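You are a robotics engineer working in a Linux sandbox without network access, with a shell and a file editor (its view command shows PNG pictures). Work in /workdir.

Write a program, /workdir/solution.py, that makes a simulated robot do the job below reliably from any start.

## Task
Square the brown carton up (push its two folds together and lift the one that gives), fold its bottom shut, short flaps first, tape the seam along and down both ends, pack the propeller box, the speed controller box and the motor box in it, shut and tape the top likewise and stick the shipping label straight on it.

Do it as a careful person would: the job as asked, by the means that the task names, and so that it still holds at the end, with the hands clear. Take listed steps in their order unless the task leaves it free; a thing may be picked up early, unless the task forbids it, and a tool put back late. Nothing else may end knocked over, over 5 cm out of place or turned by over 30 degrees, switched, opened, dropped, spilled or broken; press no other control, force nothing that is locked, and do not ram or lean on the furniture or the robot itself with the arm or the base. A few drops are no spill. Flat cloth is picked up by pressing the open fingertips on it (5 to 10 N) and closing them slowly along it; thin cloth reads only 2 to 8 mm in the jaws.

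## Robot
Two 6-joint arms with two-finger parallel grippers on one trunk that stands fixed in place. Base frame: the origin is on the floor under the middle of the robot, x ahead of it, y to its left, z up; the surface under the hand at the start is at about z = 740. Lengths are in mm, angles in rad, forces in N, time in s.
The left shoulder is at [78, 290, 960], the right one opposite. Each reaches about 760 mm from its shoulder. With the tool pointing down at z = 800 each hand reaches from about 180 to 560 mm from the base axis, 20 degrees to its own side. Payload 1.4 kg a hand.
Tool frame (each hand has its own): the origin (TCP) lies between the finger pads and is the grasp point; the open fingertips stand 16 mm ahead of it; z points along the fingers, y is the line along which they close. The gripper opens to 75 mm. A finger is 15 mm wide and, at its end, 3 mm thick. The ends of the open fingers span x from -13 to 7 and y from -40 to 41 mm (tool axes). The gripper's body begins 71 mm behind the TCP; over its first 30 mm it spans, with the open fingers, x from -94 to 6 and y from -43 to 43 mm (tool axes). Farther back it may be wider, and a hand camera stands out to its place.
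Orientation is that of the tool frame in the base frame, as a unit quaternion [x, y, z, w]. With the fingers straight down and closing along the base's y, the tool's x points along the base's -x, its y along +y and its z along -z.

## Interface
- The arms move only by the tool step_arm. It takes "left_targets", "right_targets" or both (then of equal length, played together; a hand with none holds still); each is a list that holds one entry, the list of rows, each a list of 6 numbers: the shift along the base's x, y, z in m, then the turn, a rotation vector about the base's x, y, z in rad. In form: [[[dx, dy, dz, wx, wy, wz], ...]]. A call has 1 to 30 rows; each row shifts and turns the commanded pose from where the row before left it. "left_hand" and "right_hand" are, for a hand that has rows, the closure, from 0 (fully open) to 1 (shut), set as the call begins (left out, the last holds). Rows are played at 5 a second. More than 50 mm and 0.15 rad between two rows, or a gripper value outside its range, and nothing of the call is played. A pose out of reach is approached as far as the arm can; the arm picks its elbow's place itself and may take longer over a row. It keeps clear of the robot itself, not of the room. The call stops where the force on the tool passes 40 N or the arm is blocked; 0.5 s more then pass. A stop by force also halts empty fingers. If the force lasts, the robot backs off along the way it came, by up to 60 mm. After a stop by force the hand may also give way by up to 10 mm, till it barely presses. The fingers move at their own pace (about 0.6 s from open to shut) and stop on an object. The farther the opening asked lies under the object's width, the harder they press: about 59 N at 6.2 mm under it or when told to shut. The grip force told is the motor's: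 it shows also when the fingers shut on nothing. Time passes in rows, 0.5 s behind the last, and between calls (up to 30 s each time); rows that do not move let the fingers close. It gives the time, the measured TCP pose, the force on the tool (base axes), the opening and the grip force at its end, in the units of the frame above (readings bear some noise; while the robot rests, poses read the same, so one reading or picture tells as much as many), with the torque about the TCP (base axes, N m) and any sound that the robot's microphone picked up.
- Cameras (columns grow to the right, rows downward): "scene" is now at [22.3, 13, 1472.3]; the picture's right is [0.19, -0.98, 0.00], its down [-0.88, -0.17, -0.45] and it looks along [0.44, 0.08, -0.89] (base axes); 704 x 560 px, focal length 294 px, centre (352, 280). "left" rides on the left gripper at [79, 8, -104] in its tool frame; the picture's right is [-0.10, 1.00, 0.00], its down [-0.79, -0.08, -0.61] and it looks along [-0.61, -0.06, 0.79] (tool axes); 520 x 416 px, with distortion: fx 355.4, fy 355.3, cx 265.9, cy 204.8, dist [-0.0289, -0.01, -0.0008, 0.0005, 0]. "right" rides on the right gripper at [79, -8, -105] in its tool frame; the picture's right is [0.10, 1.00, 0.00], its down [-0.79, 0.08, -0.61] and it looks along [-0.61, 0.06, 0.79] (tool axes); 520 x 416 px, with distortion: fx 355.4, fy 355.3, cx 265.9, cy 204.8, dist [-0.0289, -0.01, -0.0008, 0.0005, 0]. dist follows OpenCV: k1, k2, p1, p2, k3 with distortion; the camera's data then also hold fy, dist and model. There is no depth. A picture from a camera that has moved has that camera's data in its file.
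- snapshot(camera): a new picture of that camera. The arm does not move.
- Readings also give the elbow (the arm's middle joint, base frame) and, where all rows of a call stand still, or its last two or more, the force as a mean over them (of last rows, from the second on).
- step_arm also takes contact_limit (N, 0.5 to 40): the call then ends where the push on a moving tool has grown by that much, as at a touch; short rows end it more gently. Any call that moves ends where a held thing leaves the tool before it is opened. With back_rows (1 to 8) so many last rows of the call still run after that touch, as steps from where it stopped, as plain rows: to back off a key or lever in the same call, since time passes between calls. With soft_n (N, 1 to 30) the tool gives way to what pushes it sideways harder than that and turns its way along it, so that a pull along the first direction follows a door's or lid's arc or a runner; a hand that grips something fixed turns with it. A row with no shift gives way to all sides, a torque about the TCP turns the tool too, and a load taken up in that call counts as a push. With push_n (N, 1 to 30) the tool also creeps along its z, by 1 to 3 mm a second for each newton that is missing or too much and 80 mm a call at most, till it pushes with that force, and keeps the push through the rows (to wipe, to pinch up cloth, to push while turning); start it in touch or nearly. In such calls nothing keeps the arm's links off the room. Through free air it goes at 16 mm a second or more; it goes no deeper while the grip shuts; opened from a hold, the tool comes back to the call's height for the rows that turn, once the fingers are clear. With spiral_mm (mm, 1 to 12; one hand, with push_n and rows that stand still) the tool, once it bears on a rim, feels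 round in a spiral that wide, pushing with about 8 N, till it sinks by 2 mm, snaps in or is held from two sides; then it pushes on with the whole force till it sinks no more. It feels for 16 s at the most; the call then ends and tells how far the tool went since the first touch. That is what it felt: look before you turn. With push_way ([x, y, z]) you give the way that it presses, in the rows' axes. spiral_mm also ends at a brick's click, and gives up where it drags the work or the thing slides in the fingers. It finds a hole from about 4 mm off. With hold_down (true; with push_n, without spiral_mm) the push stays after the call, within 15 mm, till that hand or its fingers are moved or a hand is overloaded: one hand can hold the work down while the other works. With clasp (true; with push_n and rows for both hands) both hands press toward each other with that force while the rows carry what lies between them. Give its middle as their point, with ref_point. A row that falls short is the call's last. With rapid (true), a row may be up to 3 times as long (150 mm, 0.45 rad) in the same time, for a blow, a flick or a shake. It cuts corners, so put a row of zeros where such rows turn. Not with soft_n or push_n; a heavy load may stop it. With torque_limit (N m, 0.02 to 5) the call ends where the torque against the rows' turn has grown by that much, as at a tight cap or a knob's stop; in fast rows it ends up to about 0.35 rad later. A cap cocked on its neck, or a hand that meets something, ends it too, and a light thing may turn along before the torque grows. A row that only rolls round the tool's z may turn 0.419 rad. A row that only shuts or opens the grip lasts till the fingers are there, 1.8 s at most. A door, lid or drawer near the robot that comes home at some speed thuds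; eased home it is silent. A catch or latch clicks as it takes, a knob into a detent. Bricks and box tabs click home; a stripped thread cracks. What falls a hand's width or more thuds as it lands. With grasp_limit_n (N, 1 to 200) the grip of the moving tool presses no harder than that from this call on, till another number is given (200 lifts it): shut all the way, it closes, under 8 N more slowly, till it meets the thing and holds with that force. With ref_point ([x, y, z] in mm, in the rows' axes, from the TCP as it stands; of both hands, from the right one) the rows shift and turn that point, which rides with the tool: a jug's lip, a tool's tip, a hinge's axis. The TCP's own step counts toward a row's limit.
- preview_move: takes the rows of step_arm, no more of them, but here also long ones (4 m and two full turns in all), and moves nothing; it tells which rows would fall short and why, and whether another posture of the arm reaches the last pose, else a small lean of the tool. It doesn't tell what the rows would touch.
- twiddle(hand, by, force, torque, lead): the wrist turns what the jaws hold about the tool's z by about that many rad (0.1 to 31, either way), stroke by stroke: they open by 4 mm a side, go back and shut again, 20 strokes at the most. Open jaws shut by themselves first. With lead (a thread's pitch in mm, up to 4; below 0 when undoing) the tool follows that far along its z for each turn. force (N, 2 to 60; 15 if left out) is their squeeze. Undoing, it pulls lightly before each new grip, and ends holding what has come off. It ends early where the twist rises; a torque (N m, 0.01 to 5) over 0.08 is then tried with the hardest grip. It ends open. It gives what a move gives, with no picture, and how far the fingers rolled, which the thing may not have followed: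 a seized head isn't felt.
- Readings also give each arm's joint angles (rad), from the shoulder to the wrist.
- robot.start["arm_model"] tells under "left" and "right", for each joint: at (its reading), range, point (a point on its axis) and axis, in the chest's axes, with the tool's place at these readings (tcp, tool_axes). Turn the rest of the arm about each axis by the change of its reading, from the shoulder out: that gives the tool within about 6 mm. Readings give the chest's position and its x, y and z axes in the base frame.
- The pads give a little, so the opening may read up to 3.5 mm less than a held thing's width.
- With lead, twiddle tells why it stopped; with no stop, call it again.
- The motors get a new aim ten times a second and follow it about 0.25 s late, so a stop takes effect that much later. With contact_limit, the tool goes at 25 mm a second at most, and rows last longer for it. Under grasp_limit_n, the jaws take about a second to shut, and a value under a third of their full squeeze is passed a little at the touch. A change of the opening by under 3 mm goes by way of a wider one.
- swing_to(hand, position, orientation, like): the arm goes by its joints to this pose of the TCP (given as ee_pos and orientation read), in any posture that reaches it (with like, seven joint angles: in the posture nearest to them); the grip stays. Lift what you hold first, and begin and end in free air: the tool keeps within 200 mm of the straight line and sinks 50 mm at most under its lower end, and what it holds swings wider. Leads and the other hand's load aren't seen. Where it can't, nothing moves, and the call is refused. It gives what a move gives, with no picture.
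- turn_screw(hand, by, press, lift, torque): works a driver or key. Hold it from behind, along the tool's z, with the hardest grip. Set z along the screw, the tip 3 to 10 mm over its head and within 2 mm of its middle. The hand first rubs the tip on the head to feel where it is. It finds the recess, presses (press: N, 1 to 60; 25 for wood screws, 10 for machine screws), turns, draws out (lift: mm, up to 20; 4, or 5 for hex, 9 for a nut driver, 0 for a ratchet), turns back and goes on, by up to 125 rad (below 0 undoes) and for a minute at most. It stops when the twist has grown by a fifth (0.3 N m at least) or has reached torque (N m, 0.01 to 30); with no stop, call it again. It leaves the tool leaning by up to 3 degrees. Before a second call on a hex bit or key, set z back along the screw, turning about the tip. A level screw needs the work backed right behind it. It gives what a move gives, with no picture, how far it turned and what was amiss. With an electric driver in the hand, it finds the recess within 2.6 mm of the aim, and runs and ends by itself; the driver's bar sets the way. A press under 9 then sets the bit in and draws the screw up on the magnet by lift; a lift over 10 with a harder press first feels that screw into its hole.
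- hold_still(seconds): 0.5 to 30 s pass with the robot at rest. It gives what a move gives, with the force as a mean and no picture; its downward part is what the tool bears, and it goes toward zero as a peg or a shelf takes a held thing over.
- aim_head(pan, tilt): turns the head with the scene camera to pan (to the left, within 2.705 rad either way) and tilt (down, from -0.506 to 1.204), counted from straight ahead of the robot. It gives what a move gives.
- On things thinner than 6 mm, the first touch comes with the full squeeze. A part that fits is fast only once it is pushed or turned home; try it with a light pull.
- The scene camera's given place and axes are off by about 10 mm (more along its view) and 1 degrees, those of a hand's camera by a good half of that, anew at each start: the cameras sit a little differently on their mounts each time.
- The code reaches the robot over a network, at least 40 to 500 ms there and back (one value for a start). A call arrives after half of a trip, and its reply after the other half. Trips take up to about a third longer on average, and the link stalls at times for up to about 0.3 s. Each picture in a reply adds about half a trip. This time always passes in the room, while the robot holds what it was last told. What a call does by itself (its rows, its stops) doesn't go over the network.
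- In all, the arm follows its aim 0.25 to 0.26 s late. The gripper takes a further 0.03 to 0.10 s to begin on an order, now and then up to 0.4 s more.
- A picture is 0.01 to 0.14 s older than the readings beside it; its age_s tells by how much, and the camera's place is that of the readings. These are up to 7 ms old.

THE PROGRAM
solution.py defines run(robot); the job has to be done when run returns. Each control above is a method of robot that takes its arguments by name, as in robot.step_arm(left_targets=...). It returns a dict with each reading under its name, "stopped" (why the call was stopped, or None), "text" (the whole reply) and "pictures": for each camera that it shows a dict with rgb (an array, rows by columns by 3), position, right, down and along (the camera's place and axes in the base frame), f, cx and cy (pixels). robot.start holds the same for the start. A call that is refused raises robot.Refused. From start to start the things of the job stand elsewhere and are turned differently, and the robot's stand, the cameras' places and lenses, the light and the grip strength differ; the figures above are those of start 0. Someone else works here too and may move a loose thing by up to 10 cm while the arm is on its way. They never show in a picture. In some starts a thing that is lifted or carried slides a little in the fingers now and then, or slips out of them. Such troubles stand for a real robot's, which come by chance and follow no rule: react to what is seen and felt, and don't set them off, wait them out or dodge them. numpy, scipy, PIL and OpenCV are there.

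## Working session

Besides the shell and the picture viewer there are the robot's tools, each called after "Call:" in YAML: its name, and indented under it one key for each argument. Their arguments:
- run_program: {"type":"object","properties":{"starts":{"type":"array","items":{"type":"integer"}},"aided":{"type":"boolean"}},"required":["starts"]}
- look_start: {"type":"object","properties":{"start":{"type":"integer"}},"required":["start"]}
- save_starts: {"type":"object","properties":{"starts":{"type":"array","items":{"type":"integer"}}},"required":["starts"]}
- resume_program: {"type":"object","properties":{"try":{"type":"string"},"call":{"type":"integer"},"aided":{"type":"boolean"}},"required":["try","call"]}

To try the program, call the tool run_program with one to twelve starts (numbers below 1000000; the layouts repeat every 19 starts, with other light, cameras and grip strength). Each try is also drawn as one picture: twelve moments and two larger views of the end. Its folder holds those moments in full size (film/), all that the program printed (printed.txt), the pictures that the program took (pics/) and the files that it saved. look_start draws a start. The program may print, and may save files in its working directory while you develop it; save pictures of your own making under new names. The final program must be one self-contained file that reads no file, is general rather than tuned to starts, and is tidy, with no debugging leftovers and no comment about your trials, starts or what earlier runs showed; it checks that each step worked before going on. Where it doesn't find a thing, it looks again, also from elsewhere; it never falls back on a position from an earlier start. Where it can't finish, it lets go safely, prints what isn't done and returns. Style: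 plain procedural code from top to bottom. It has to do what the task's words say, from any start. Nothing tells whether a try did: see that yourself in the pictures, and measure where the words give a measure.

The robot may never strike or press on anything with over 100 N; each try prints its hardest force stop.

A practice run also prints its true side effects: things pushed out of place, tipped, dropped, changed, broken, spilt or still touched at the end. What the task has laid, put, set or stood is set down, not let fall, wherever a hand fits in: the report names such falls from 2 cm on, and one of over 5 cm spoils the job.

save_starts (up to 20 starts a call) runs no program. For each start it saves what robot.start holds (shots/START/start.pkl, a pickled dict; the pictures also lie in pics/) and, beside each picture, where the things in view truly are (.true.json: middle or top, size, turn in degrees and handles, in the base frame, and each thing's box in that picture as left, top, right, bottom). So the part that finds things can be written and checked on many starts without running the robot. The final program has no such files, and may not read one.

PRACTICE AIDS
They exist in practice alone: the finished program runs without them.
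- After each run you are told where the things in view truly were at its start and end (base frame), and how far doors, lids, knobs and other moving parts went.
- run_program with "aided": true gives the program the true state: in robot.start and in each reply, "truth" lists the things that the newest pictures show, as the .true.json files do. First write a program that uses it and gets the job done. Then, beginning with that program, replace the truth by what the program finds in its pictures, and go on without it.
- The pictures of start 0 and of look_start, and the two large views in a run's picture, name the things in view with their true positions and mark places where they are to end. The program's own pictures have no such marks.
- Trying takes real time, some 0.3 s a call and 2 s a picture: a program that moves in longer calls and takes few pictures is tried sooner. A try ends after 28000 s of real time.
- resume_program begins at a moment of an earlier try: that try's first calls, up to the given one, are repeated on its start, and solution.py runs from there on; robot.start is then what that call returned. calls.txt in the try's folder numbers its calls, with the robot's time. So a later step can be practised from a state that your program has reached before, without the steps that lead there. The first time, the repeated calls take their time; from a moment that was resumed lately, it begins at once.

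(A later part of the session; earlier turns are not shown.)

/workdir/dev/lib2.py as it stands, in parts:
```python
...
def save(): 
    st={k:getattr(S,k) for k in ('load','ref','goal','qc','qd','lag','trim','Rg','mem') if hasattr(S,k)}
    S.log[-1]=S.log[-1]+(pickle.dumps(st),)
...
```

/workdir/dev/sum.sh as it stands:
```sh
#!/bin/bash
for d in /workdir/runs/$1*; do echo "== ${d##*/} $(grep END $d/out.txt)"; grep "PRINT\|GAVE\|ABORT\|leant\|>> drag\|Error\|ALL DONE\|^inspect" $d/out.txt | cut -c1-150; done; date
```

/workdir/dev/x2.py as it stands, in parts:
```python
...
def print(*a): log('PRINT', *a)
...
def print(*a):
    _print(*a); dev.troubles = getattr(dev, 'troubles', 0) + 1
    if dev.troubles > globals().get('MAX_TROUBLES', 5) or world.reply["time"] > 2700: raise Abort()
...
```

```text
truly, parts that move: brown carton back wall turns from 90 (shut) to 0 (open) degrees: 178 at the start, 45 to 178 on the way, 91.8 at the end; brown carton back bottom flap turns from 90 (shut) to 0 (open) degrees: 0 at the start, -1.5 to 90.4 on the way, 89.9 at the end; brown carton front bottom flap turns from 90 (shut) to 0 (open) degrees: 0 at the start, -1.5 to 90.3 on the way, 90 at the end; brown carton left wall turns from 90 (shut) to 0 (open) degrees: 2 at the start, 2 to 135 on the way, 88.2 at the end; brown carton left bottom flap turns from 90 (shut) to 0 (open) degrees: 0 at the start, 0 to 146.9 on the way, 89.7 at the end; brown carton back top flap turns from 90 (shut) to 0 (open) degrees: 0 at the start, -0.7 to 90.4 on the way, 89.9 at the end; brown carton front top flap turns from 90 (shut) to 0 (open) degrees: 0 at the start, 0 to 90.3 on the way, 90.3 at the end; brown carton left top flap turns from 90 (shut) to 0 (open) degrees: 0 at the start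, -1.4 to 145 on the way, 90 at the end

start 71: the program ran to its end; ended at 1805 s after 701 calls; force stops 0; side effects: none; picture: runs/059_start71/film.png
truly, at the start (base frame, mm): brown carton middle [433.0, -275.0, 742.0], turned -74.0 degrees; propeller box middle [496.0, 69.0, 754.0], turned 72.0 degrees; brown carton inside top [393.0, -286.0, 813.0], turned -74.0 degrees; speed controller box middle [389.0, 152.0, 753.0], turned 54.0 degrees; motor box middle [344.0, -13.0, 761.0], turned 53.0 degrees; shipping label middle [588.0, 43.0, 815.0], turned -85.0 degrees; brown carton left bottom flap middle [347.0, -263.0, 748.0], turned to 0.0 degrees (shut 90.0, open 0.0); brown carton front bottom flap middle [353.0, -298.0, 742.0], turned to 0.0 degrees (shut 90.0, open 0.0); brown carton left wall middle [424.0, -241.0, 748.0], turned to 2.0 degrees (shut 90.0, open 0.0); brown carton left top flap middle [501.0, -219.0, 748.0], turned to 0.0 degrees (shut 90.0, open 0.0); brown carton back bottom flap middle [391.0, -432.0, 751.0], turned to 0.0 degrees (shut 90.0, open 0.0); brown carton front top flap middle [514.0, -251.0, 742.0], turned to 0.0 degrees (shut 90.0, open 0.0); brown carton back wall middle [472.0, -409.0, 751.0], turned to 178.0 degrees (shut 90.0, open 0.0); brown carton back top flap middle [552.0, -386.0, 751.0], turned to 0.0 degrees (shut 90.0, open 0.0); red tape gun middle [484.0, -592.0, 769.0], turned 23.0 degrees
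truly, at the end (base frame, mm): brown carton middle [488.0, -216.0, 790.0], turned -71.0 degrees; shipping label middle [460.0, -227.0, 840.0], turned -161.0 degrees; brown carton right top flap middle [443.0, -308.0, 834.0], turned to 89.9 degrees (shut 90.0, open 0.0); brown carton back top flap middle [387.0, -254.0, 838.0], turned to 89.9 degrees (shut 90.0, open 0.0); brown carton back wall middle [353.0, -266.0, 790.0], turned to 91.5 degrees (shut 90.0, open 0.0); brown carton right wall middle [455.0, -342.0, 790.0], turned to 88.5 degrees (shut 90.0, open 0.0); brown carton front top flap middle [454.0, -228.0, 838.0], turned to 90.3 degrees (shut 90.0, open 0.0); brown carton left top flap middle [398.0, -173.0, 834.0], turned to 89.9 degrees (shut 90.0, open 0.0); red tape gun middle [482.0, -591.0, 769.0], turned 23.0 degrees; brown carton left wall middle [385.0, -140.0, 790.0], turned to 88.5 degrees (shut 90.0, open 0.0)
truly, parts that move: brown carton left bottom flap turns from 90 (shut) to 0 (open) degrees: 0 at the start, 0 to 146.6 on the way, 89.7 at the end; brown carton front bottom flap turns from 90 (shut) to 0 (open) degrees: 0 at the start, 0 to 90.4 on the way, 89.9 at the end; brown carton left wall turns from 90 (shut) to 0 (open) degrees: 2 at the start, 2 to 135 on the way, 88.5 at the end; brown carton left top flap turns from 90 (shut) to 0 (open) degrees: 0 at the start, -1.5 to 145 on the way, 89.9 at the end; brown carton back bottom flap turns from 90 (shut) to 0 (open) degrees: 0 at the start, 0 to 90.1 on the way, 90 at the end; brown carton front top flap turns from 90 (shut) to 0 (open) degrees: 0 at the start, -0.2 to 90.3 on the way, 90.3 at the end; brown carton back wall turns from 90 (shut) to 0 (open) degrees: 178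 at the start, 45 to 178 on the way, 91.5 at the end; brown carton back top flap turns from 90 (shut) to 0 (open) degrees: 0 at the start, -0.4 to 90.4 on the way, 89.9 at the end

start 73: the program ran to its end; ended at 1573 s after 675 calls; force stops 0; side effects: none; picture: runs/059_start73/film.png
truly, at the start (base frame, mm): propeller box middle [390.0, 176.0, 754.0], turned -154.0 degrees; brown carton inside top [445.0, -202.0, 813.0], turned -109.0 degrees; speed controller box middle [346.0, -17.0, 753.0], turned 61.0 degrees; motor box middle [568.0, 182.0, 761.0], turned -75.0 degrees; shipping label middle [471.0, 33.0, 815.0], turned -92.0 degrees; brown carton back bottom flap middle [361.0, -320.0, 751.0], turned to 0.0 degrees (shut 90.0, open 0.0); brown carton front bottom flap middle [406.0, -188.0, 742.0], turned to 0.0 degrees (shut 90.0, open 0.0); brown carton left bottom flap middle [421.0, -156.0, 748.0], turned to 0.0 degrees (shut 90.0, open 0.0); brown carton back wall middle [440.0, -348.0, 751.0], turned to 178.0 degrees (shut 90.0, open 0.0); brown carton left wall middle [497.0, -182.0, 748.0], turned to 2.0 degrees (shut 90.0, open 0.0); brown carton back top flap middle [519.0, -375.0, 751.0], turned to 0.0 degrees (shut 90.0, open 0.0); brown carton front top flap middle [565.0, -242.0, 742.0], turned to 0.0 degrees (shut 90.0, open 0.0); brown carton left top flap middle [572.0, -208.0, 748.0], turned to 0.0 degrees (shut 90.0, open 0.0); label feeder middle [504.0, 32.0, 777.0], turned -92.0 degrees; carton leaflet middle [742.0, -222.0, 873.0], turned -99.0 degrees
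truly, at the end (base frame, mm): brown carton middle [491.0, -152.0, 790.0], turned -53.0 degrees; shipping label middle [465.0, -174.0, 840.0], turned -144.0 degrees; brown carton back top flap middle [406.0, -218.0, 838.0], turned to 89.9 degrees (shut 90.0, open 0.0); brown carton back wall middle [377.0, -239.0, 790.0], turned to 91.0 degrees (shut 90.0, open 0.0); brown carton right top flap middle [476.0, -253.0, 834.0], turned to 90.0 degrees (shut 90.0, open 0.0); brown carton right wall middle [498.0, -281.0, 790.0], turned to 89.0 degrees (shut 90.0, open 0.0); brown carton front top flap middle [463.0, -173.0, 838.0], turned to 90.3 degrees (shut 90.0, open 0.0); brown carton left top flap middle [392.0, -138.0, 834.0], turned to 90.0 degrees (shut 90.0, open 0.0); red tape gun middle [525.0, -585.0, 769.0], turned 19.0 degrees; brown carton left wall middle [371.0, -110.0, 790.0], turned to 89.0 degrees (shut 90.0, open 0.0); label feeder middle [504.0, 32.0, 777.0], turned -92.0 degrees
truly, parts that move: brown carton back bottom flap turns from 90 (shut) to 0 (open) degrees: 0 at the start, 0 to 90 on the way, 90 at the end; brown carton front bottom flap turns from 90 (shut) to 0 (open) degrees: 0 at the start, 0 to 90.3 on the way, 89.9 at the end; brown carton left bottom flap turns from 90 (shut) to 0 (open) degrees: 0 at the start, 0 to 142.3 on the way, 89.7 at the end; brown carton back wall turns from 90 (shut) to 0 (open) degrees: 178 at the start, 45 to 178 on the way, 91 at the end; brown carton left wall turns from 90 (shut) to 0 (open) degrees: 2 at the start, 2 to 135 on the way, 89 at the end; brown carton back top flap turns from 90 (shut) to 0 (open) degrees: 0 at the start, -0.5 to 90.3 on the way, 89.9 at the end; brown carton front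 top flap turns from 90 (shut) to 0 (open) degrees: 0 at the start, 0 to 90.3 on the way, 90.3 at the end; brown carton left top flap turns from 90 (shut) to 0 (open) degrees: 0 at the start, -1.1 to 142.2 on the way, 90 at the end
```

```bash
cd /workdir; dev/sum.sh 059
```

```text
== 059_start60 END time 1868 calls 802 cpu 185
PRINT tape the bottom: the roller has left its track on the seam
PRINT tape the top: the roller has left its track on the seam
PRINT tape the top: the roller has left its track on the seam
ALL DONE
== 059_start61 END time 1837 calls 711 cpu 206
PRINT tape the top: the tape does not stick to the right end
ALL DONE
== 059_start62 END time 1713 calls 655 cpu 194
ALL DONE
== 059_start63 END time 1758 calls 731 cpu 235
ALL DONE
== 059_start64 END time 2097 calls 804 cpu 215
PRINT fold the long top flaps: there is no place for the carton
ALL DONE
== 059_start65 END time 1690 calls 624 cpu 191
ALL DONE
== 059_start66 END time 1617 calls 677 cpu 210
ALL DONE
== 059_start67 END time 1923 calls 752 cpu 200
PRINT tape the bottom: the tape does not stick to the right end
ALL DONE
== 059_start68 END time 1803 calls 662 cpu 184
ALL DONE
== 059_start69 END time 1856 calls 655 cpu 191
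PRINT take the label: stopped in row 1 (left hand): the force on the tool passed its limit at 57 N (the readings are from after the stop); the command
PRINT lay the label on the top: the carton has moved
ALL DONE
== 059_start71 END time 1805 calls 701 cpu 214
PRINT pack the boxes: stopped in row 8 (left hand): the held thing left the tool; the commanded pose is now the measured one
PRINT pack the boxes: the propeller box is not where it was seen
ALL DONE
== 059_start73 END time 1573 calls 675 cpu 183
PRINT pack the boxes: stopped in row 8 (left hand): the held thing left the tool; the commanded pose is now the measured one
ALL DONE
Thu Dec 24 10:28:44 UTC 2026
```

```bash
cd /workdir; ls; ls runs | tail -20; wc -l src/*.py; cat dev/build.sh; cat dev/b.sh; dev/sum.sh 059
```

```text
__pycache__
dev
pics
runs
shots
solution.py
src
start0
056_start48
057_start44
057_start47
057_start51
057_start56
057_start58
057_start59
058_start58
059_start60
059_start61
059_start62
059_start63
059_start64
059_start65
059_start66
059_start67
059_start68
059_start69
059_start71
059_start73
   132 src/a_geometry.py
   107 src/b_things.py
   176 src/c_arms.py
   247 src/d_motion.py
   280 src/e_vision.py
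   124 src/f_finding.py
    95 src/g_looking.py
   103 src/h_planning.py
   238 src/i_handling.py
   404 src/j_carton.py
   409 src/k_taping.py
   105 src/z_run.py
  2420 total
#!/bin/bash
# build.sh            -> final solution.py ;  build.sh x.py -> dev solution with overlay and x.py
cd /workdir; if [ -z "$1" ]; then cat src/*.py | grep -v "world.quality" > solution.py; else cat src/*.py dev/overlay.py "$@" > solution.py; fi; python3 -m py_compile solution.py; date
#!/bin/bash
# b.sh STOP [extra.py] : dev build that stops before step STOP
echo "STOP = ${1:-99}" > /tmp/stop.py; /workdir/dev/build.sh /tmp/stop.py dev/x2.py $2
== 059_start60 END time 1868 calls 802 cpu 185
PRINT tape the bottom: the roller has left its track on the seam
PRINT tape the top: the roller has left its track on the seam
PRINT tape the top: the roller has left its track on the seam
ALL DONE
== 059_start61 END time 1837 calls 711 cpu 206
PRINT tape the top: the tape does not stick to the right end
ALL DONE
== 059_start62 END time 1713 calls 655 cpu 194
ALL DONE
== 059_start63 END time 1758 calls 731 cpu 235
ALL DONE
== 059_start64 END time 2097 calls 804 cpu 215
PRINT fold the long top flaps: there is no place for the carton
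ALL DONE
== 059_start65 END time 1690 calls 624 cpu 191
ALL DONE
== 059_start66 END time 1617 calls 677 cpu 210
ALL DONE
== 059_start67 END time 1923 calls 752 cpu 200
PRINT tape the bottom: the tape does not stick to the right end
ALL DONE
== 059_start68 END time 1803 calls 662 cpu 184
ALL DONE
== 059_start69 END time 1856 calls 655 cpu 191
PRINT take the label: stopped in row 1 (left hand): the force on the tool passed its limit at 57 N (the readings are from after the stop); the command
PRINT lay the label on the top: the carton has moved
ALL DONE
== 059_start71 END time 1805 calls 701 cpu 214
PRINT pack the boxes: stopped in row 8 (left hand): the held thing left the tool; the commanded pose is now the measured one
PRINT pack the boxes: the propeller box is not where it was seen
ALL DONE
== 059_start73 END time 1573 calls 675 cpu 183
PRINT pack the boxes: stopped in row 8 (left hand): the held thing left the tool; the commanded pose is now the measured one
ALL DONE
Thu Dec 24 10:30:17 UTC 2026
```

```bash
cd /workdir; ls runs/059_start60; cat dev/insp.py; python3 - <<'E'
from PIL import Image
import glob
fs=sorted(glob.glob('runs/059_start*/end_right.png'))
print(len(fs))
ims=[Image.open(f).convert('RGB') for f in fs]
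w,h=ims[0].size
S=Image.new('RGB',(w*4,h*3))
for i,im in enumerate(ims): S.paste(im,((i%4)*w,(i//4)*h))
S.save('/tmp/er.png'); print(S.size)
E
```

```text
calls.txt
ckpt
end_left.png
end_right.png
film
film.png
log.pkl
out.txt
pics
printed.txt
solution.py
views
def inspect():
    try:
        c = world.carton
        for hand, s in (('right', -1), ('left', 1)):
            target = at_place(np.array([0, s * 108., 790]), c.place); n = Rz(c.place[2]) @ (s * LEFT)
            goals, q = viewpoints(hand, target, (230, 380), 35)
            if not goals: continue
            g = max(goals, key=lambda g: unit(g.p + g.R @ world.arms[hand].mount[0] - target) @ n)
            travel(rest=4, **{hand: g}); v = take(hand); u = project(v, target).astype(int)
            cv2.imwrite('end_%s.png' % hand, v.rgb[max(u[1] - 110, 0):u[1] + 110, max(u[0] - 110, 0):u[0] + 110, ::-1]); park()
    except Trouble as t: log('inspect', t)
STEPS = list(STEPS) + [('inspect', inspect)]
MAX_TROUBLES = 7
12
(880, 660)
```

View /tmp/er.png

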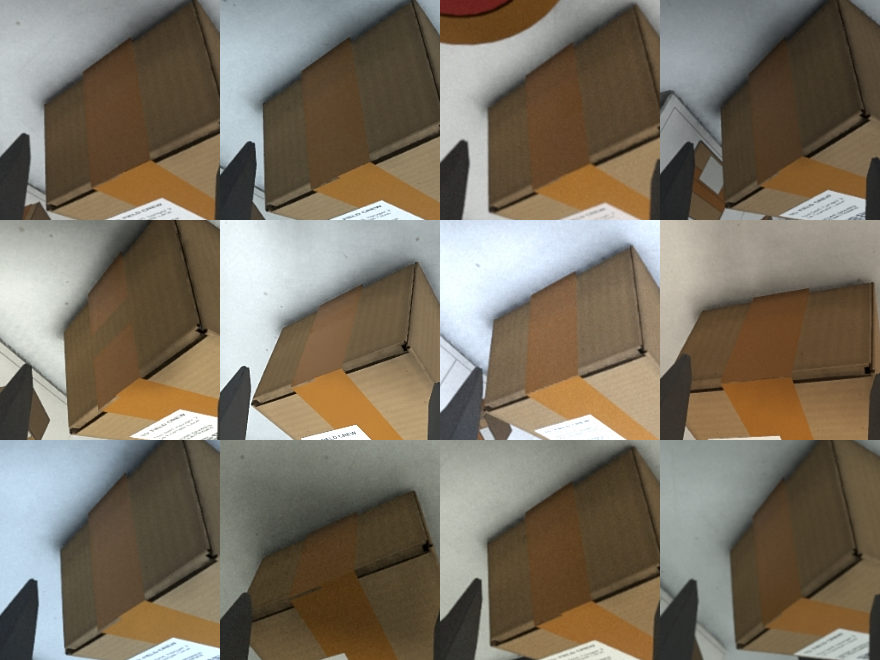

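```bash
cd /workdir; python3 - <<'E'
from PIL import Image
import glob
fs=sorted(glob.glob('runs/059_start*/end_left.png'))
ims=[Image.open(f).convert('RGB') for f in fs]
w,h=ims[0].size
S=Image.new('RGB',(w*4+660,h*3))
for i,im in enumerate(ims): S.paste(im,((i%4)*w,(i//4)*h))
S.paste(Image.open('runs/059_start64/end_right.png').convert('RGB').resize((660,660),Image.LANCZOS).point(lambda v:min(255,int(v*1.7))),(w*4,0))
S.save('/tmp/el.png'); print(S.size)
E
cat src/k_taping.py
```

```text
(1540, 660)


# ------------------------------------------------------------------ taping

TAPING_GRASP = gun_grasp(15, 180)
GUN_UPRIGHT = np.array([[0, 0, -1], [0, -1, 0], [-1, 0, 0.0]])
HOLD_DOWN = 11.0


def top_of(carton):
    return carton_slabs(carton)[:4, :, 2].max() + CARD / 2


def roller_goal(carton, along, height, tilt, push=0, down=0):
    """The gun's roller so far along the seam and over the top, with its handle tilted ahead."""
    held = holding('tape gun', TAPING_GRASP)
    return held._replace(p=np.array([0, along, top_of(carton) + height]), R=Rx(-tilt) @ GUN_UPRIGHT @ held.R,
                         point=(GUN_ROLLER + GUN_HEIGHT * UP - held.p) @ held.R, force=push * LEFT - down * UP)


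def straddle_goal(carton, angle, down=0, push=0):
    """The left fingers, one on each long flap, as those stand at an angle."""
    height = top_of(carton) + 7.5 * sin(42) + 55 * cos(angle) + CARD / 2 * (sin(angle) - 1)
    jaws = min(2 * (71.8 - 55 * sin(angle) + CARD / 2 * cos(angle)), 75)
    return Goal(np.array([0, 65, height]), tool(0, 0, -42, -90), TIP, jaws, push * LEFT - down * UP)


def steady_goal(carton, down=0, push=0):
    """The left fingers on the far edge of the top, out of the gun's way."""
    return Goal(np.array([58, 60, top_of(carton)]), tool(-140, 50), HEEL, 0.0, push * LEFT - down * UP)


def taping(carton):
    def pose(left, *roller):
        return {'left': left, 'right': roller_goal(carton, *roller)}
    first, second = straddle_goal(carton, 90, HOLD_DOWN), steady_goal(carton, HOLD_DOWN)
    return [{None: [pose(second, 117, -45, 56, -5.5), pose(first, -117, -45, -25, 5.5),
                    pose(second, 150, -30, 45), pose(second, 117, -45, 32, -4),
                    pose(backed(straddle_goal(carton, 36), 0, 50), -145, 30, -15),
                    pose(first, -135, -45, -25), pose(first, -40, 10, 0, 1, 7),
                    pose(backed(second, 0, 40), -40, 10, 0, 1, 7), pose(second, 30, 10, 20, 1, 7),
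                    pose(second, 88, 10, 50, 0, 7), {'body': carton_body(carton)}]}]


def ready_gun():
    """Lay the gun where it is out of the way and can be taken up for taping."""
    for tries in range(6):
        seek('tape gun')
        easy = grasp_ease('tape gun', 'right', TAPING_GRASP, world.places['tape gun'][None])[0]
        if easy > (0.25 if tries else 0.5):
            return
        if not put_aside('tape gun', carton_body(world.carton) + [*world.carton.place[:2], 0, 100]) and easy <= 0.25:
            drag('tape gun')
    raise Trouble('the tape gun cannot be taken up')


def roll(*stops, **options):
    work(*[{'right': roller_goal(world.carton, *stop)} for stop in stops], **options)


def hold(*goals, **options):
    work(*[{'left': goal} for goal in goals], **options)


def check_roller(stretch):
    """The roller has kept to its track, and tape has been heard to come off the roll on this stretch."""
    if 'rip' in world.heard:
        world.taped.add(stretch)
    if norm(lag('right')) > 16:
        raise Trouble('the roller has left its track on the ' + stretch)
    if stretch not in world.taped:
        raise Trouble('the tape does not stick to the ' + stretch)
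    world.heard = []


def hold_flaps_down():
    """Press both long flaps shut with the left fingers, while the gun waits at the right end."""
    carton = world.carton
    flaps = list(upper_flaps(carton)[1])
    first = max(carton.flaps[flaps].min(), 36)
    approach({'left': backed(straddle_goal(carton, first), 0, 50), 'right': roller_goal(carton, -145, 30, -15)})
    hold(backed(straddle_goal(carton, first), 0, 15), rest=2)
    settle('left', within=3)
    hold(backed(straddle_goal(carton, first), 0, 3), rest=2)
    world.maybe = [with_flaps(carton, flaps, 90)]
    for angle in (45, 55, 65, 75, 90):
        if angle > first or angle == 90:
            hold(straddle_goal(carton, angle, HOLD_DOWN * sin(angle)), step=6, rest=2)
            if norm(lag('left')) > 30:
                raise Trouble('a finger has missed its flap')
    if abs(lag('left')[2]) > 10:
        raise Trouble('the long flaps do not lie shut')


def tape_right_end():
    carton = world.carton
    roll((-135, -45, -25), step=12, rest=3)
    settle('right')
    roll((-118, -45, -25), step=5)
    world.heard = []
    work(*[{'left': straddle_goal(carton, 90, HOLD_DOWN, push), 'right': roller_goal(carton, -117, -45, -25, press)}
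           for push, press in ((0, 2), (-2.5, 5.5))], rest=3)
    roll((-117, -15, -25, 5.5), step=5, rest=2)
    check_roller('right end')
    work({'left': straddle_goal(carton, 90, HOLD_DOWN), 'right': roller_goal(carton, -117, -13, -25, 1)})


def tape_along_seam():
    """Start the tape on the top, where it then holds the flaps; move the left hand aside and roll on."""
    carton = world.carton
    roll((-119, 8, -22), (-116, 24, -18), (-93, 22, -12), step=4, rest=2)
    settle('right')
    if lag('right')[1] > 6:
        raise Trouble('the roller does not get onto the top')
    roll((-93, 11, -12), (-93, 10, -12, 0.5, 2), (-93, 10, -12, 1, 7), step=4, rest=3)
    roll((-70, 10, -5, 1, 7), (-40, 10, 0, 1, 7), step=5, rest=2)
    check_roller('seam')

    hold(straddle_goal(carton, 90), rest=2)
    hold(backed(straddle_goal(carton, 90), 30, 25), step=6)
    world.carton, world.maybe = world.maybe[0], [carton]
    travel(left=placed(backed(steady_goal(carton), 0, 40), carton.place))
    hold(backed(steady_goal(carton), 0, 1), step=8, rest=2)
    hold(steady_goal(carton, HOLD_DOWN), rest=2)
    roll((-10, 10, 8, 1, 7), (30, 10, 20, 1, 7), (60, 10, 35, 1, 7), (88, 10, 50, 0, 7), step=5, turn=3, rest=2)
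    check_roller('seam')


def tape_left_end():
    """Roll down the end, and tilt the gun back until its blade cuts the tape."""
    carton = world.carton
    world.arms['right'].trim = np.zeros(6)
    roll((92, 10, 52, 0, 1), (112, 14, 55), (123, 6, 56), (121, -10, 56), step=4, rest=2)
    settle('right')
    world.heard = []
    work(*[{'left': steady_goal(carton, HOLD_DOWN, push), 'right': roller_goal(carton, 117, -10, 56, press, 0.5)}
           for push, press in ((0, -2), (2.5, -5.5))], rest=3)
    roll((117, -45, 56, -5.5, 0.5), step=4, rest=2)
    check_roller('left end')
    for tilt in (48, 40, 32, 26):
        if 'snap' not in world.heard:
            roll((117, -45, tilt, -4), turn=2.3, rest=2)
    work({'left': steady_goal(carton, HOLD_DOWN), 'right': roller_goal(carton, 121, -45, 38)})
    roll((150, -30, 45), step=8)
    hold(steady_goal(carton), backed(steady_goal(carton), 20, 40), step=8)
    park(left=5)
    roll((150, 50, 40))


def check_tape(view):
    """All along the seam, the top has to be of a deeper colour than on both sides of it."""
    carton = world.carton

    def colour(xs, ys):
        uv = project(view, at_place(grid(xs, ys, [top_of(carton)]), carton.place)).astype(np.float32)
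        red, _, blue = cv2.remap(view.image, uv[None], None, cv2.INTER_LINEAR)[0].mean(0)
        return red / blue

    for along in range(-98, 98, 14):
        ys = np.arange(along, along + 14)
        if colour(np.arange(-14, 15), ys) < 1.35 * colour(np.r_[-60:-34, 34:60], ys):
            raise Trouble('the tape does not cover the whole seam')


def tape_seam():
    bend_long_flaps()
    ready_gun()
    arrange(taping, TAPING_PLACES)
    seek('tape gun')
    pick('tape gun', 'right', TAPING_GRASP)
    hold_flaps_down()
    tape_right_end()
    tape_along_seam()
    tape_left_end()
    put('tape gun', 'right', *world.arms['right'].taken)
    check_tape(survey())
    world.taped = set()


# ------------------------------------------------------------------ packing

# For each box, in the order of packing: its middle across and along the carton, how far ahead of
# it and how deep the fingertips hold it, and the hand's pitch and lean. The hand with its camera
# is nearly as long as the carton and the wrist has to clear the far flap, which leaves little choice.
STOWAGE = {'propeller box': (40, 0, 10, 14, 5, 19),
           'speed controller box': (-18, -59, 22, 12, -18, -2),
           'motor box': (-21, 18, -13, 12, 0, -6)}
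BETWEEN_ARMS = grid((280, 340), (40, 110), [TABLE], [65])


def stowing_grasp(name, yaw):
    ahead, depth, pitch = STOWAGE[name][2:5]
    return box_grasp(name, yaw, pitch, ahead, depth)


def stow_goal(name, way_round, height=0):
    """A box in the hand, so high over its place in the carton."""
    across, along, _, _, _, lean = STOWAGE[name]
    held = holding(name, stowing_grasp(name, 0))
    lean = np.interp(height, (110, 180), (lean, max(lean, 10)))
    R = Ry(-lean) @ Rz(90 * way_round)
    floor = TABLE + 2 * CARD + BOXES[name][1] / 2 * abs(sin(lean))
    p = [across, way_round * along, floor] + R @ (held.p - TABLE * UP)
    p[0] -= across * min(height / 160, 1)
    return held._replace(p=p + height * UP, R=R @ held.R)


def packing(carton):
    """The stowage may be turned end for end, until the first box is in."""
    ways_round = [world.way_round] if world.packed else [-1, 1]
    walls = carton_slabs(carton._replace(place=ZERO))
    return [{way_round: [{'right': stow_goal(name, way_round, height), 'walls': walls}
                         for name in STOWAGE if name not in world.packed for height in (0, 110, 180)]
             for way_round in ways_round}, {None: [{'body': carton_body(carton)}]}]


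def lies_in_carton(name, view):
    """Whether a view down into the carton shows a box's colour there."""
    inside = silhouette(view, [carton_slabs(world.carton)[:4].reshape(-1, 3)])
    seen = cv2.erode((shows(view, BOX_COLOURS[name]) & inside).astype(np.uint8), np.ones((3, 3))).sum()
    world.quality = seen / inside.sum()
    return seen > 0.002 * inside.sum()


def stowing_ease(name, places):
    """The ease of taking a box from some places as it has to be held for stowing, by grasp and place."""
    return np.array([grasp_ease(name, 'right', stowing_grasp(name, yaw), places) for yaw in box_yaws(name)])


def take_for_stowing(name):
    """Pick a box up with the right hand; if need be, first lay it out for that between the arms."""
    for tries in range(7):
        seek(name)
        easy = stowing_ease(name, world.places[name][None])[:, 0]
        if easy.max() > (0.25 if tries else 0.5):
            return pick(name, 'right', stowing_grasp(name, box_yaws(name)[easy.argmax()]))
        spots = spots_for(name)
        if not relocate(name, spots, np.clip(stowing_ease(name, spots).max(0) - 0.35, 0, 0.8)):
            if easy.max() < 0.25 and not any(put_aside(other, BETWEEN_ARMS) for other in loose_things()
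                                             if other != name and apart(BETWEEN_ARMS, other) < 0):
                drag(name)
    raise Trouble('the %s is out of reach' % name)


def pack_box(name):
    world.way_round = way_round = arrange(packing, PACKING_PLACES)[0]
    take_for_stowing(name)

    jaws = BOXES[name][1] + 8
    approach({'right': stow_goal(name, way_round, 180)})
    settle('right', within=3)
    check_hold('right')
    work(*[{'right': stow_goal(name, way_round, height)} for height in (160, 110, 40)], step=12)
    let_go('right', placed(stow_goal(name, way_round), world.carton.place), jaws)
    world.packed = world.packed + [name]
    work(*[{'right': stow_goal(name, way_round, height)._replace(jaws=jaws, cargo=NOTHING)}
           for height in (40, 110, 160, 180)], step=15, rest=3)
    if not lies_in_carton(name, take('right')):
        world.packed = world.packed[:-1]
        raise Trouble('the %s is not in the carton' % name)
    survey()


def pack():
    if world.carton.place[1] > PACKING_PLACES[:, 1].max() + 15:
        carry(packing, PACKING_PLACES)
    for name in STOWAGE:
        if name not in world.packed:
            pack_box(name)


# ------------------------------------------------------------------ labelling

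def label_goal(style, height=2, jaws=0.0):
    """The fingers at the label's near end, in a frame that lies at that end and runs along it."""
    yaw, pitch, roll = style
    return Goal(np.array([16.0, 0, height]), tool(yaw, pitch, 0, roll), TIP, jaws)


def with_label(goal):
    spheres = np.array([[ahead, 0, 0] for ahead in (25, 60)]) @ goal.R + TIP
    return goal._replace(cargo=Cargo('label', 0.0, 0.0, ZERO, np.c_[spheres, [30, 30]]))


def peeling(style):
    """Up to the label, round its end, and up and back with it; about the feeder's place."""
    goal = shifted(label_goal(style, jaws=30.0), LABEL_END)
    return [shifted(goal, [-45, 0, 50]), shifted(goal, [-34, 0, 0]), goal] + [
        shifted(goal, by, jaws=0.0) for by in ([-4, 0, 13], [-14, 0, 38], [-29, 0, 68], [-45, 0, 105])]


def label_place(hand, side):
    """Where the label's near end is to lie: lengthwise on the top, beside the seam."""
    return np.array([side * 31, -SIDE[hand] * 50, SIDE[hand] * 90])


def laying_pose(carton, style, height=6):
    hand, grasp, side, _ = style
    goal = label_goal(grasp, top_of(carton) + height)
    return {hand: placed(with_label(goal) if height > 20 else goal, label_place(hand, side))}


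def pressing_pose(carton, style, along, across=0, height=0, down=0):
    hand, _, side, (yaw, pitch) = style
    R = tool(yaw, pitch)
    goal = Goal(np.array([along, across, top_of(carton) + tip_depth(R, UP) + height]), R, TIP, 0.0, -down * UP)
    return {OTHER[hand]: placed(goal, label_place(hand, side))}


def label_grasps():
    """The few best ways to take the label off the feeder, or the way in which it is held."""
    if world.label_grasp:
        return [world.label_grasp]
    grasps = [(hand, (yaw, pitch, roll)) for hand in HANDS for yaw in (0, -25, 25) for pitch in (60, 48)
              for roll in (90, -90)]
    eases = [ease([{hand: goal} for goal in peeling(grasp)], world.places['label feeder'][None],
                  obstacles('label feeder', 'carton'))[0] for hand, grasp in grasps]
    scores = [min(easy, 1) - abs(grasp[0]) / 100 - (60 - grasp[1]) / 50
              for easy, (hand, grasp) in zip(eases, grasps)]
    return [grasps[i] for i in np.argsort(scores)[::-1][:3] if scores[i] > max(scores) - 0.35]


def labelling(carton):
    grasps = label_grasps()
    styles = [(hand, grasp, side, press) for hand, grasp in grasps for side in (1, -1)
              for press in ((150, 25), (-150, 25), (-100, 25), (100, 25))]
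    at_feeder = room_of([{hand: goal} for hand, grasp in grasps for goal in peeling(grasp)[:3]],
                        world.places['label feeder'])
    return [{style: [{**laying_pose(carton, style), **pressing_pose(carton, style, 76, down=5)},
                     laying_pose(carton, style, 80), pressing_pose(carton, style, 10, height=40),
                     hovering(laying_pose(carton, style), 70)] for style in styles},
            {None: [{'body': carton_body(carton), 'walls': carton_slabs(carton._replace(place=ZERO)),
                     'clear of': at_feeder + [0, 0, 0, 10]}]}]


def white_share(view, solid):
    marks = whiteness(view)[silhouette(view, [solid])]
    return (marks > 0).sum() / max((marks != 0).sum(), 1)


def take_label():
    """Pinch the label where it stands out from the feeder, and peel it off."""
    seek('label feeder')
    hand, grasp = arrange(labelling, LABELLING_PLACES)[0][:2]
    seek('label feeder')
    place = world.places['label feeder']
    way = [placed(goal, place) for goal in peeling(grasp)]
    travel(**{hand: way[0]})
    seen = find(take('scene'), 'label feeder', place, least=0.15)
    if seen is not None and norm(seen[:2] - place[:2]) > 25:
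        raise Trouble('the feeder has been moved')
    move(rest=2, **{hand: way[1]})
    settle(hand)
    move(step=8, rest=3, **{hand: way[2]})
    if norm(lag(hand)) > 10:
        raise Trouble('the fingers do not get to the label')
    grip(hand, 0.0)
    move(step=5, **{hand: way[3:-1] + [with_label(way[-1])]})
    world.label_grasp = hand, grasp
    if white_share(survey(), at_place(LABEL, place)) > 0.5:
        world.label_grasp = None
        move(**{hand: world.arms[hand].goal._replace(jaws=30.0, cargo=NOTHING)})
        raise Trouble('the label is still on the feeder')


def lay_label():
    """Lower the label onto the top, pin its far end with the other hand, and let go of it."""
    carton = world.carton
    world.label_style = style = best_styles(labelling(carton), carton.place)[0][0]
    hand = style[0]
    approach(laying_pose(carton, style, 80))
    work(laying_pose(carton, style, 40), rest=2)
    settle(hand)
    work(laying_pose(carton, style), step=5, rest=2)
    travel(**{OTHER[hand]: placed(pressing_pose(carton, style, 76, height=40)[OTHER[hand]], carton.place)})
    work(pressing_pose(carton, style, 76), step=8, rest=2)
    work(pressing_pose(carton, style, 76, down=5), rest=3)
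    goal = world.arms[hand].goal._replace(jaws=15.0, cargo=NOTHING)
    back = Rz(carton.place[2]) @ (-SIDE[hand] * LEFT)
    move(rest=3, **{hand: shifted(goal, 6 * UP)})
    move(step=5, **{hand: [shifted(goal, 6 * UP + 25 * back), shifted(goal, 40 * UP + 60 * back)]})
    work(pressing_pose(carton, style, 76), pressing_pose(carton, style, 76, height=40))
    survey()


def label_on_carton(view):
    """Where the label's near end lies on the carton's top, and how it is turned there."""
    carton, (hand, _, side, _) = world.carton, world.label_style
    shape = block((0, 100), (-30, 30), [top_of(carton)])

    def laid(place):
        return at_place(at_place(shape, place), carton.place)
    score = scorer(view, whiteness(view), laid(label_place(hand, side)), 50)
    place = climb(lambda place: score([laid(place)]), label_place(hand, side), (8, 8, 6))[0]
    if white_share(view, laid(place)) < 0.7:
        raise Trouble('the label does not lie on the top')
    return place


def press_label():
    """Press the label down in its middle and at its corners, and check that it lies straight."""
    carton, style = world.carton, world.label_style
    approach(pressing_pose(carton, style, 45, height=40))
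    for along, across in ((45, 0), (88, -18), (88, 18), (12, -18), (12, 18)):
        work(*[pressing_pose(carton, style, along, across, height, down)
               for height, down in ((12, 0), (0, 0), (0, 5), (0, 5), (0, 5), (0, 0), (12, 0))], step=8)
    work(pressing_pose(carton, style, 12, 18, 50))
    if abs(wrap(label_on_carton(survey())[2], 90)) > 8:
        raise Trouble('the label is not straight')
```

View /tmp/el.png

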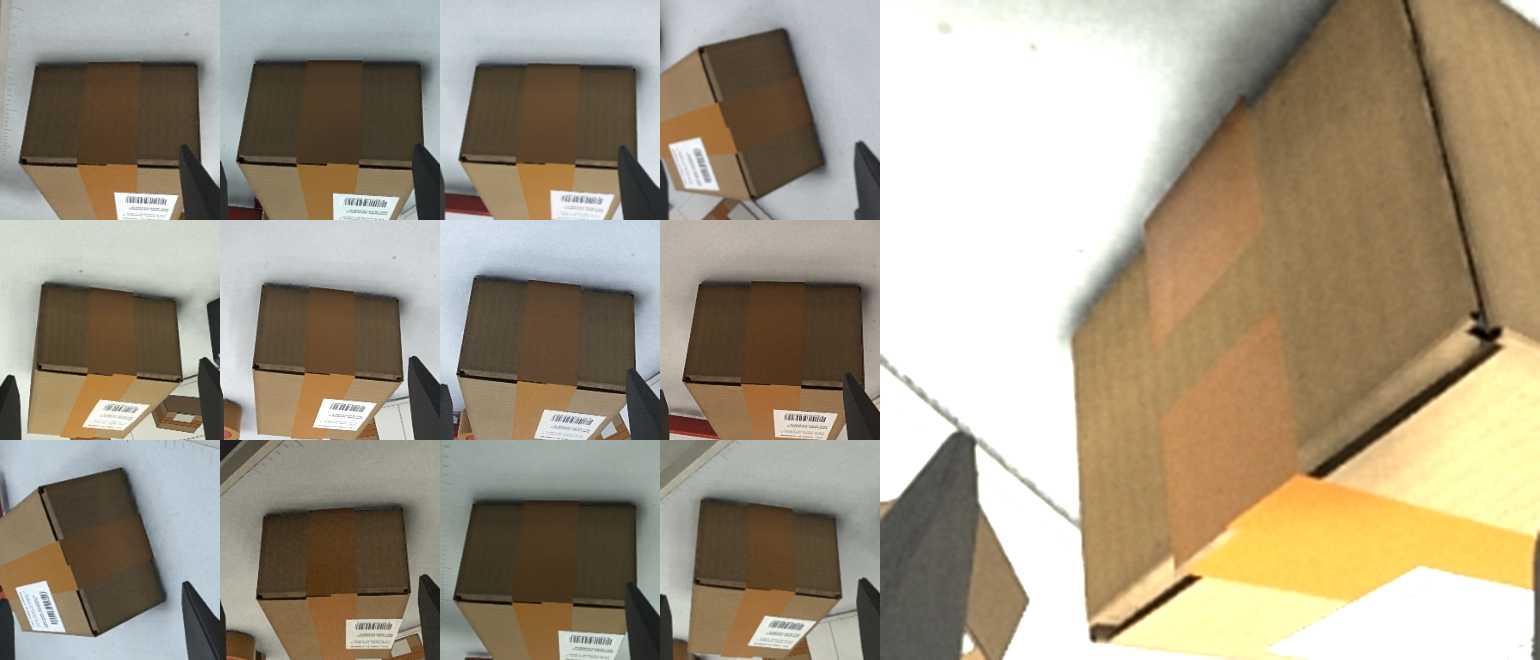

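```bash
cd /workdir; cat dev/s3.sh dev/f.sh; grep -n "57 N" runs/059_start69/out.txt | cut -c1-400; n=$(grep -n "57 N" runs/059_start69/out.txt | head -1 | cut -d: -f1); sed -n "$((n-30)),$((n+14))p" runs/059_start69/out.txt | cut -c1-260
```

```text
#!/bin/bash
# very short log: steps, carries, true state, prints
grep "^STEP\|PRINT\|TRUE\|>> carry\|>> p[iu][ct]k\? \|>> shove\|HEARD\|CHECK \|leant\|GAVE\|END\|Error\|ALL DONE" $1 | sed 's/known.*err/err/; s/  */ /g; s/\[ /[/g' | cut -c1-${2:-120}
#!/bin/bash
# f.sh out.txt from to : compact move log between two call numbers
awk -v a=$2 -v b=$3 '{ if ($1+0>0) n=$1+0; if (n>=a && n<=b) print }' $1 | grep -v "FIND\|park\|withdraw\|ease max" | cut -c1-140 | sed 's/  */ /g; s/\[ /[/g; s/ \]/]/g; s/\] \[[^]]*\] F/] F/; s/\.\([] ]\)/\1/g; s/known.*err/err/' | awk '{ if ($2+0>0 && $1+0>0) $2=""; print }'
825:      !! stopped in row 1 (left hand): the force on the tool passed its limit at 57 N (the readings are from after the stop); the commanded pose is now the measured one
827:PRINT take the label: stopped in row 1 (left hand): the force on the tool passed its limit at 57 N (the readings are from after the stop); the commanded pose is now the measured one
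 545 1568 work r [364. -37. 795.] e [-0.3 -2.1 -0.9] [ 0.2  0.1 -0. ] F [-1.2 -0.2  0.9] w22
 546 1570 work r [346. -14. 810.] e [0.  2.5 0.5] [ 0.8 -0.1  0.1] F [-0.2 -0.4 -0.2] w22
 547 1574 work l [450. -34. 893.] e [-2.6 -1.  -1.5] [-0.9  0.5 -0.3] F [-0.2  0.1 -0.8] w0
 548 1578 park l [ 329.  324. 1000.] e [-0.2  0.2 -2.1] [ 0.4 -0.1 -0.2] F [-0.5  0.4  1.4] w0
 549 1581 work r [346. -14. 890.] e [-0.6  2.3  1.8] [ 1.2 -0.3 -0.3] F [ 0.8 -0.2 -1. ] w22
 549  >> put tape gun right [ 570.  -510.5   30.2]
 551 1594 put r [ 545. -544.  831.] e [-1.9  0.4 -2.1] [ 0.3  0.  -0.2] F [-0.   0.4 -0.2] w22
 552 1596 let_go r [ 545. -544.  779.] e [-1.8 -0.1 -3.3] [ 0.4  0.1 -0.4] F [-0.1  0.4  0. ] w22
 553 1598 settle r [ 545. -544.  779.] e [-3.2  1.7 -4.7] [ 0.7  0.6 -0.2] F [0.3 0.1 0.2] w22
 554 1599 settle r [ 545. -544.  779.] e [ 1.3 -2.4  2.9] [-0.1 -0.1 -0.3] F [ 0.5  0.1 -0.7] w22
 555 1601 settle r [ 545. -544.  779.] e [ 0.1  1.  -1.9] [-0.2  0.1 -0. ] F [-0.7 -0.1  1. ] w22
 556 1603 let_go r [ 545. -544.  771.] e [ 0.1  0.7 -1.2] [-0.2  0.2  0. ] F [-0.4 -0.1 -0.3] w22
 557 1604 let_go r [ 545. -544.  771.] e [1.1 1.1 0.6] [ 0.1 -0.2 -0. ] F [-0.3 -0.2  0.1] w22
 558 1606 let_go r [ 545. -544.  771.] e [ 0.   0.4 -2.4] [-0.5  0.2 -0. ] F [-0.9 -0.   1.4] w48
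 559 1609 put r [ 529. -554.  843.] e [ 1.1 -0.9  1.9] [-1.   0.1  0.2] F [-0.5 -0.2  0.8] w48
 560 1614 park r [ 294. -435. 1000.] e [-3.3 -1.  -3.3] [ 0.4  0.6 -0.1] F [0.7 1.3 1.8] w48
 561    SEEN T3 [ 439.  -132.7   37.8] wall 88 flaps [90 87 90 87 90 86 90 85] q 0.645124755845783
        TRUE T3 [ 437.7 -134.4   37. ] wall 88 flaps [90 87 90 87 90 86 90 90] known 00001011 res 0.5 err [1.3 1.7 0.7]
CHECKPOINT step 12 call 562
STEP 12 take the label cpu 181
 563    FIND scene label feeder [466.4 164.8 -16.2] q 0.65 err [-0.6 -0.2  0.8]
 563  >> arrange labelling
      ease max 1.25 at [ 439.  -132.7   37.8], n>0.7: 1 of 1
      << arrange [('left', (0, 48, 90), 1, (150, 25)), None]
 564    FIND scene label feeder [465.8 165.4 -16.4] q 0.65 err [-1.2  0.4  0.6]
 565 1624 take_label l [358. 197. 867.] e [-2.6  0.9 -3.3] [0.4 0.7 0.1] F [-1.   0.7  1.5] w30
 566    FIND scene label feeder [465.9 165.9 -15. ] q 0.64 err [-1.1  0.9  2. ]
 567 1628 take_label l [369. 194. 817.] e [-2.4  1.8 -1.9] [0.5 0.5 0.3] F [ 0.4 -0.3  0.3] w30
 568 1629 settle l [369. 194. 817.] e [-0.3 -1.  -0.4] [-0.1  0.  -0.2] F [-1.3  1.   1.2] w30
 569 1632 take_label l [402. 184. 817.] e [ 1.7  0.1 -0.3] [ 0.2 -0.6 -0. ] F [-2.2  0.9  1.3] w30
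      !! stopped in row 1 (left hand): the force on the tool passed its limit at 57 N (the readings are from after the stop); the commanded pose is now the measured one
 570 1633 take_label l [402. 184. 817.] e [12.  -2.1 12. ] [-1.1 -2.8  0.1] F [-6.8  3.8  6.4] w0
PRINT take the label: stopped in row 1 (left hand): the force on the tool passed its limit at 57 N (the readings are from after the stop); the commanded pose is now the measured one
 570  >> withdraw
 571 1635 withdraw l [413. 182. 829.] e [-4.5  1.2 -5.2] [0.3 1.2 0.3] F [-0.7  0.5  1.3] w26
 572 1638 withdraw l [376. 193. 880.] e [-12.6   0.9 -10.7] [ 0.4  2.2 -0.4] F [ 4.2 -1.6 -2.1] w26
 573 1640 withdraw r [ 289. -435.  997.] e [-1.1  0.4 -0.6] [-0.1  0.4  0.6] F [-0.  -0.2  0.3] w58
 574 1643 withdraw r [ 279. -429. 1066.] e [-0.9  0.6 -1.8] [-0.3  0.4  0.7] F [-0.4 -0.5  1.3] w58
 575 1647 park l [ 329.  324. 1000.] e [-13.2   1.2 -10. ] [2.5 0.7 0.5] F [-0.9  1.8  4.8] w26
 575 1647 park r [ 294. -435. 1000.] e [-0.8  0.8 -2. ] [-0.   0.5  0.3] F [-0.3 -0.4  1.3] w58
 578    SEEN T3 [ 439.  -132.6   37.8] wall 88 flaps [90 87 90 87 90 86 89 85] q 0.531982898953916
        TRUE T3 [ 437.7 -134.4   37. ] wall 88 flaps [90 87 90 87 90 86 90 90] known 00001011 res 0.5 err [1.3 1.8 0.7]
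 579    FIND scene label feeder [472.7 165.1 -15.2] q 0.52 err [5.7 0.1 1.8]
 579  >> arrange labelling
      ease max 1.25 at [ 439.  -132.6   37.8], n>0.7: 1 of 1
```

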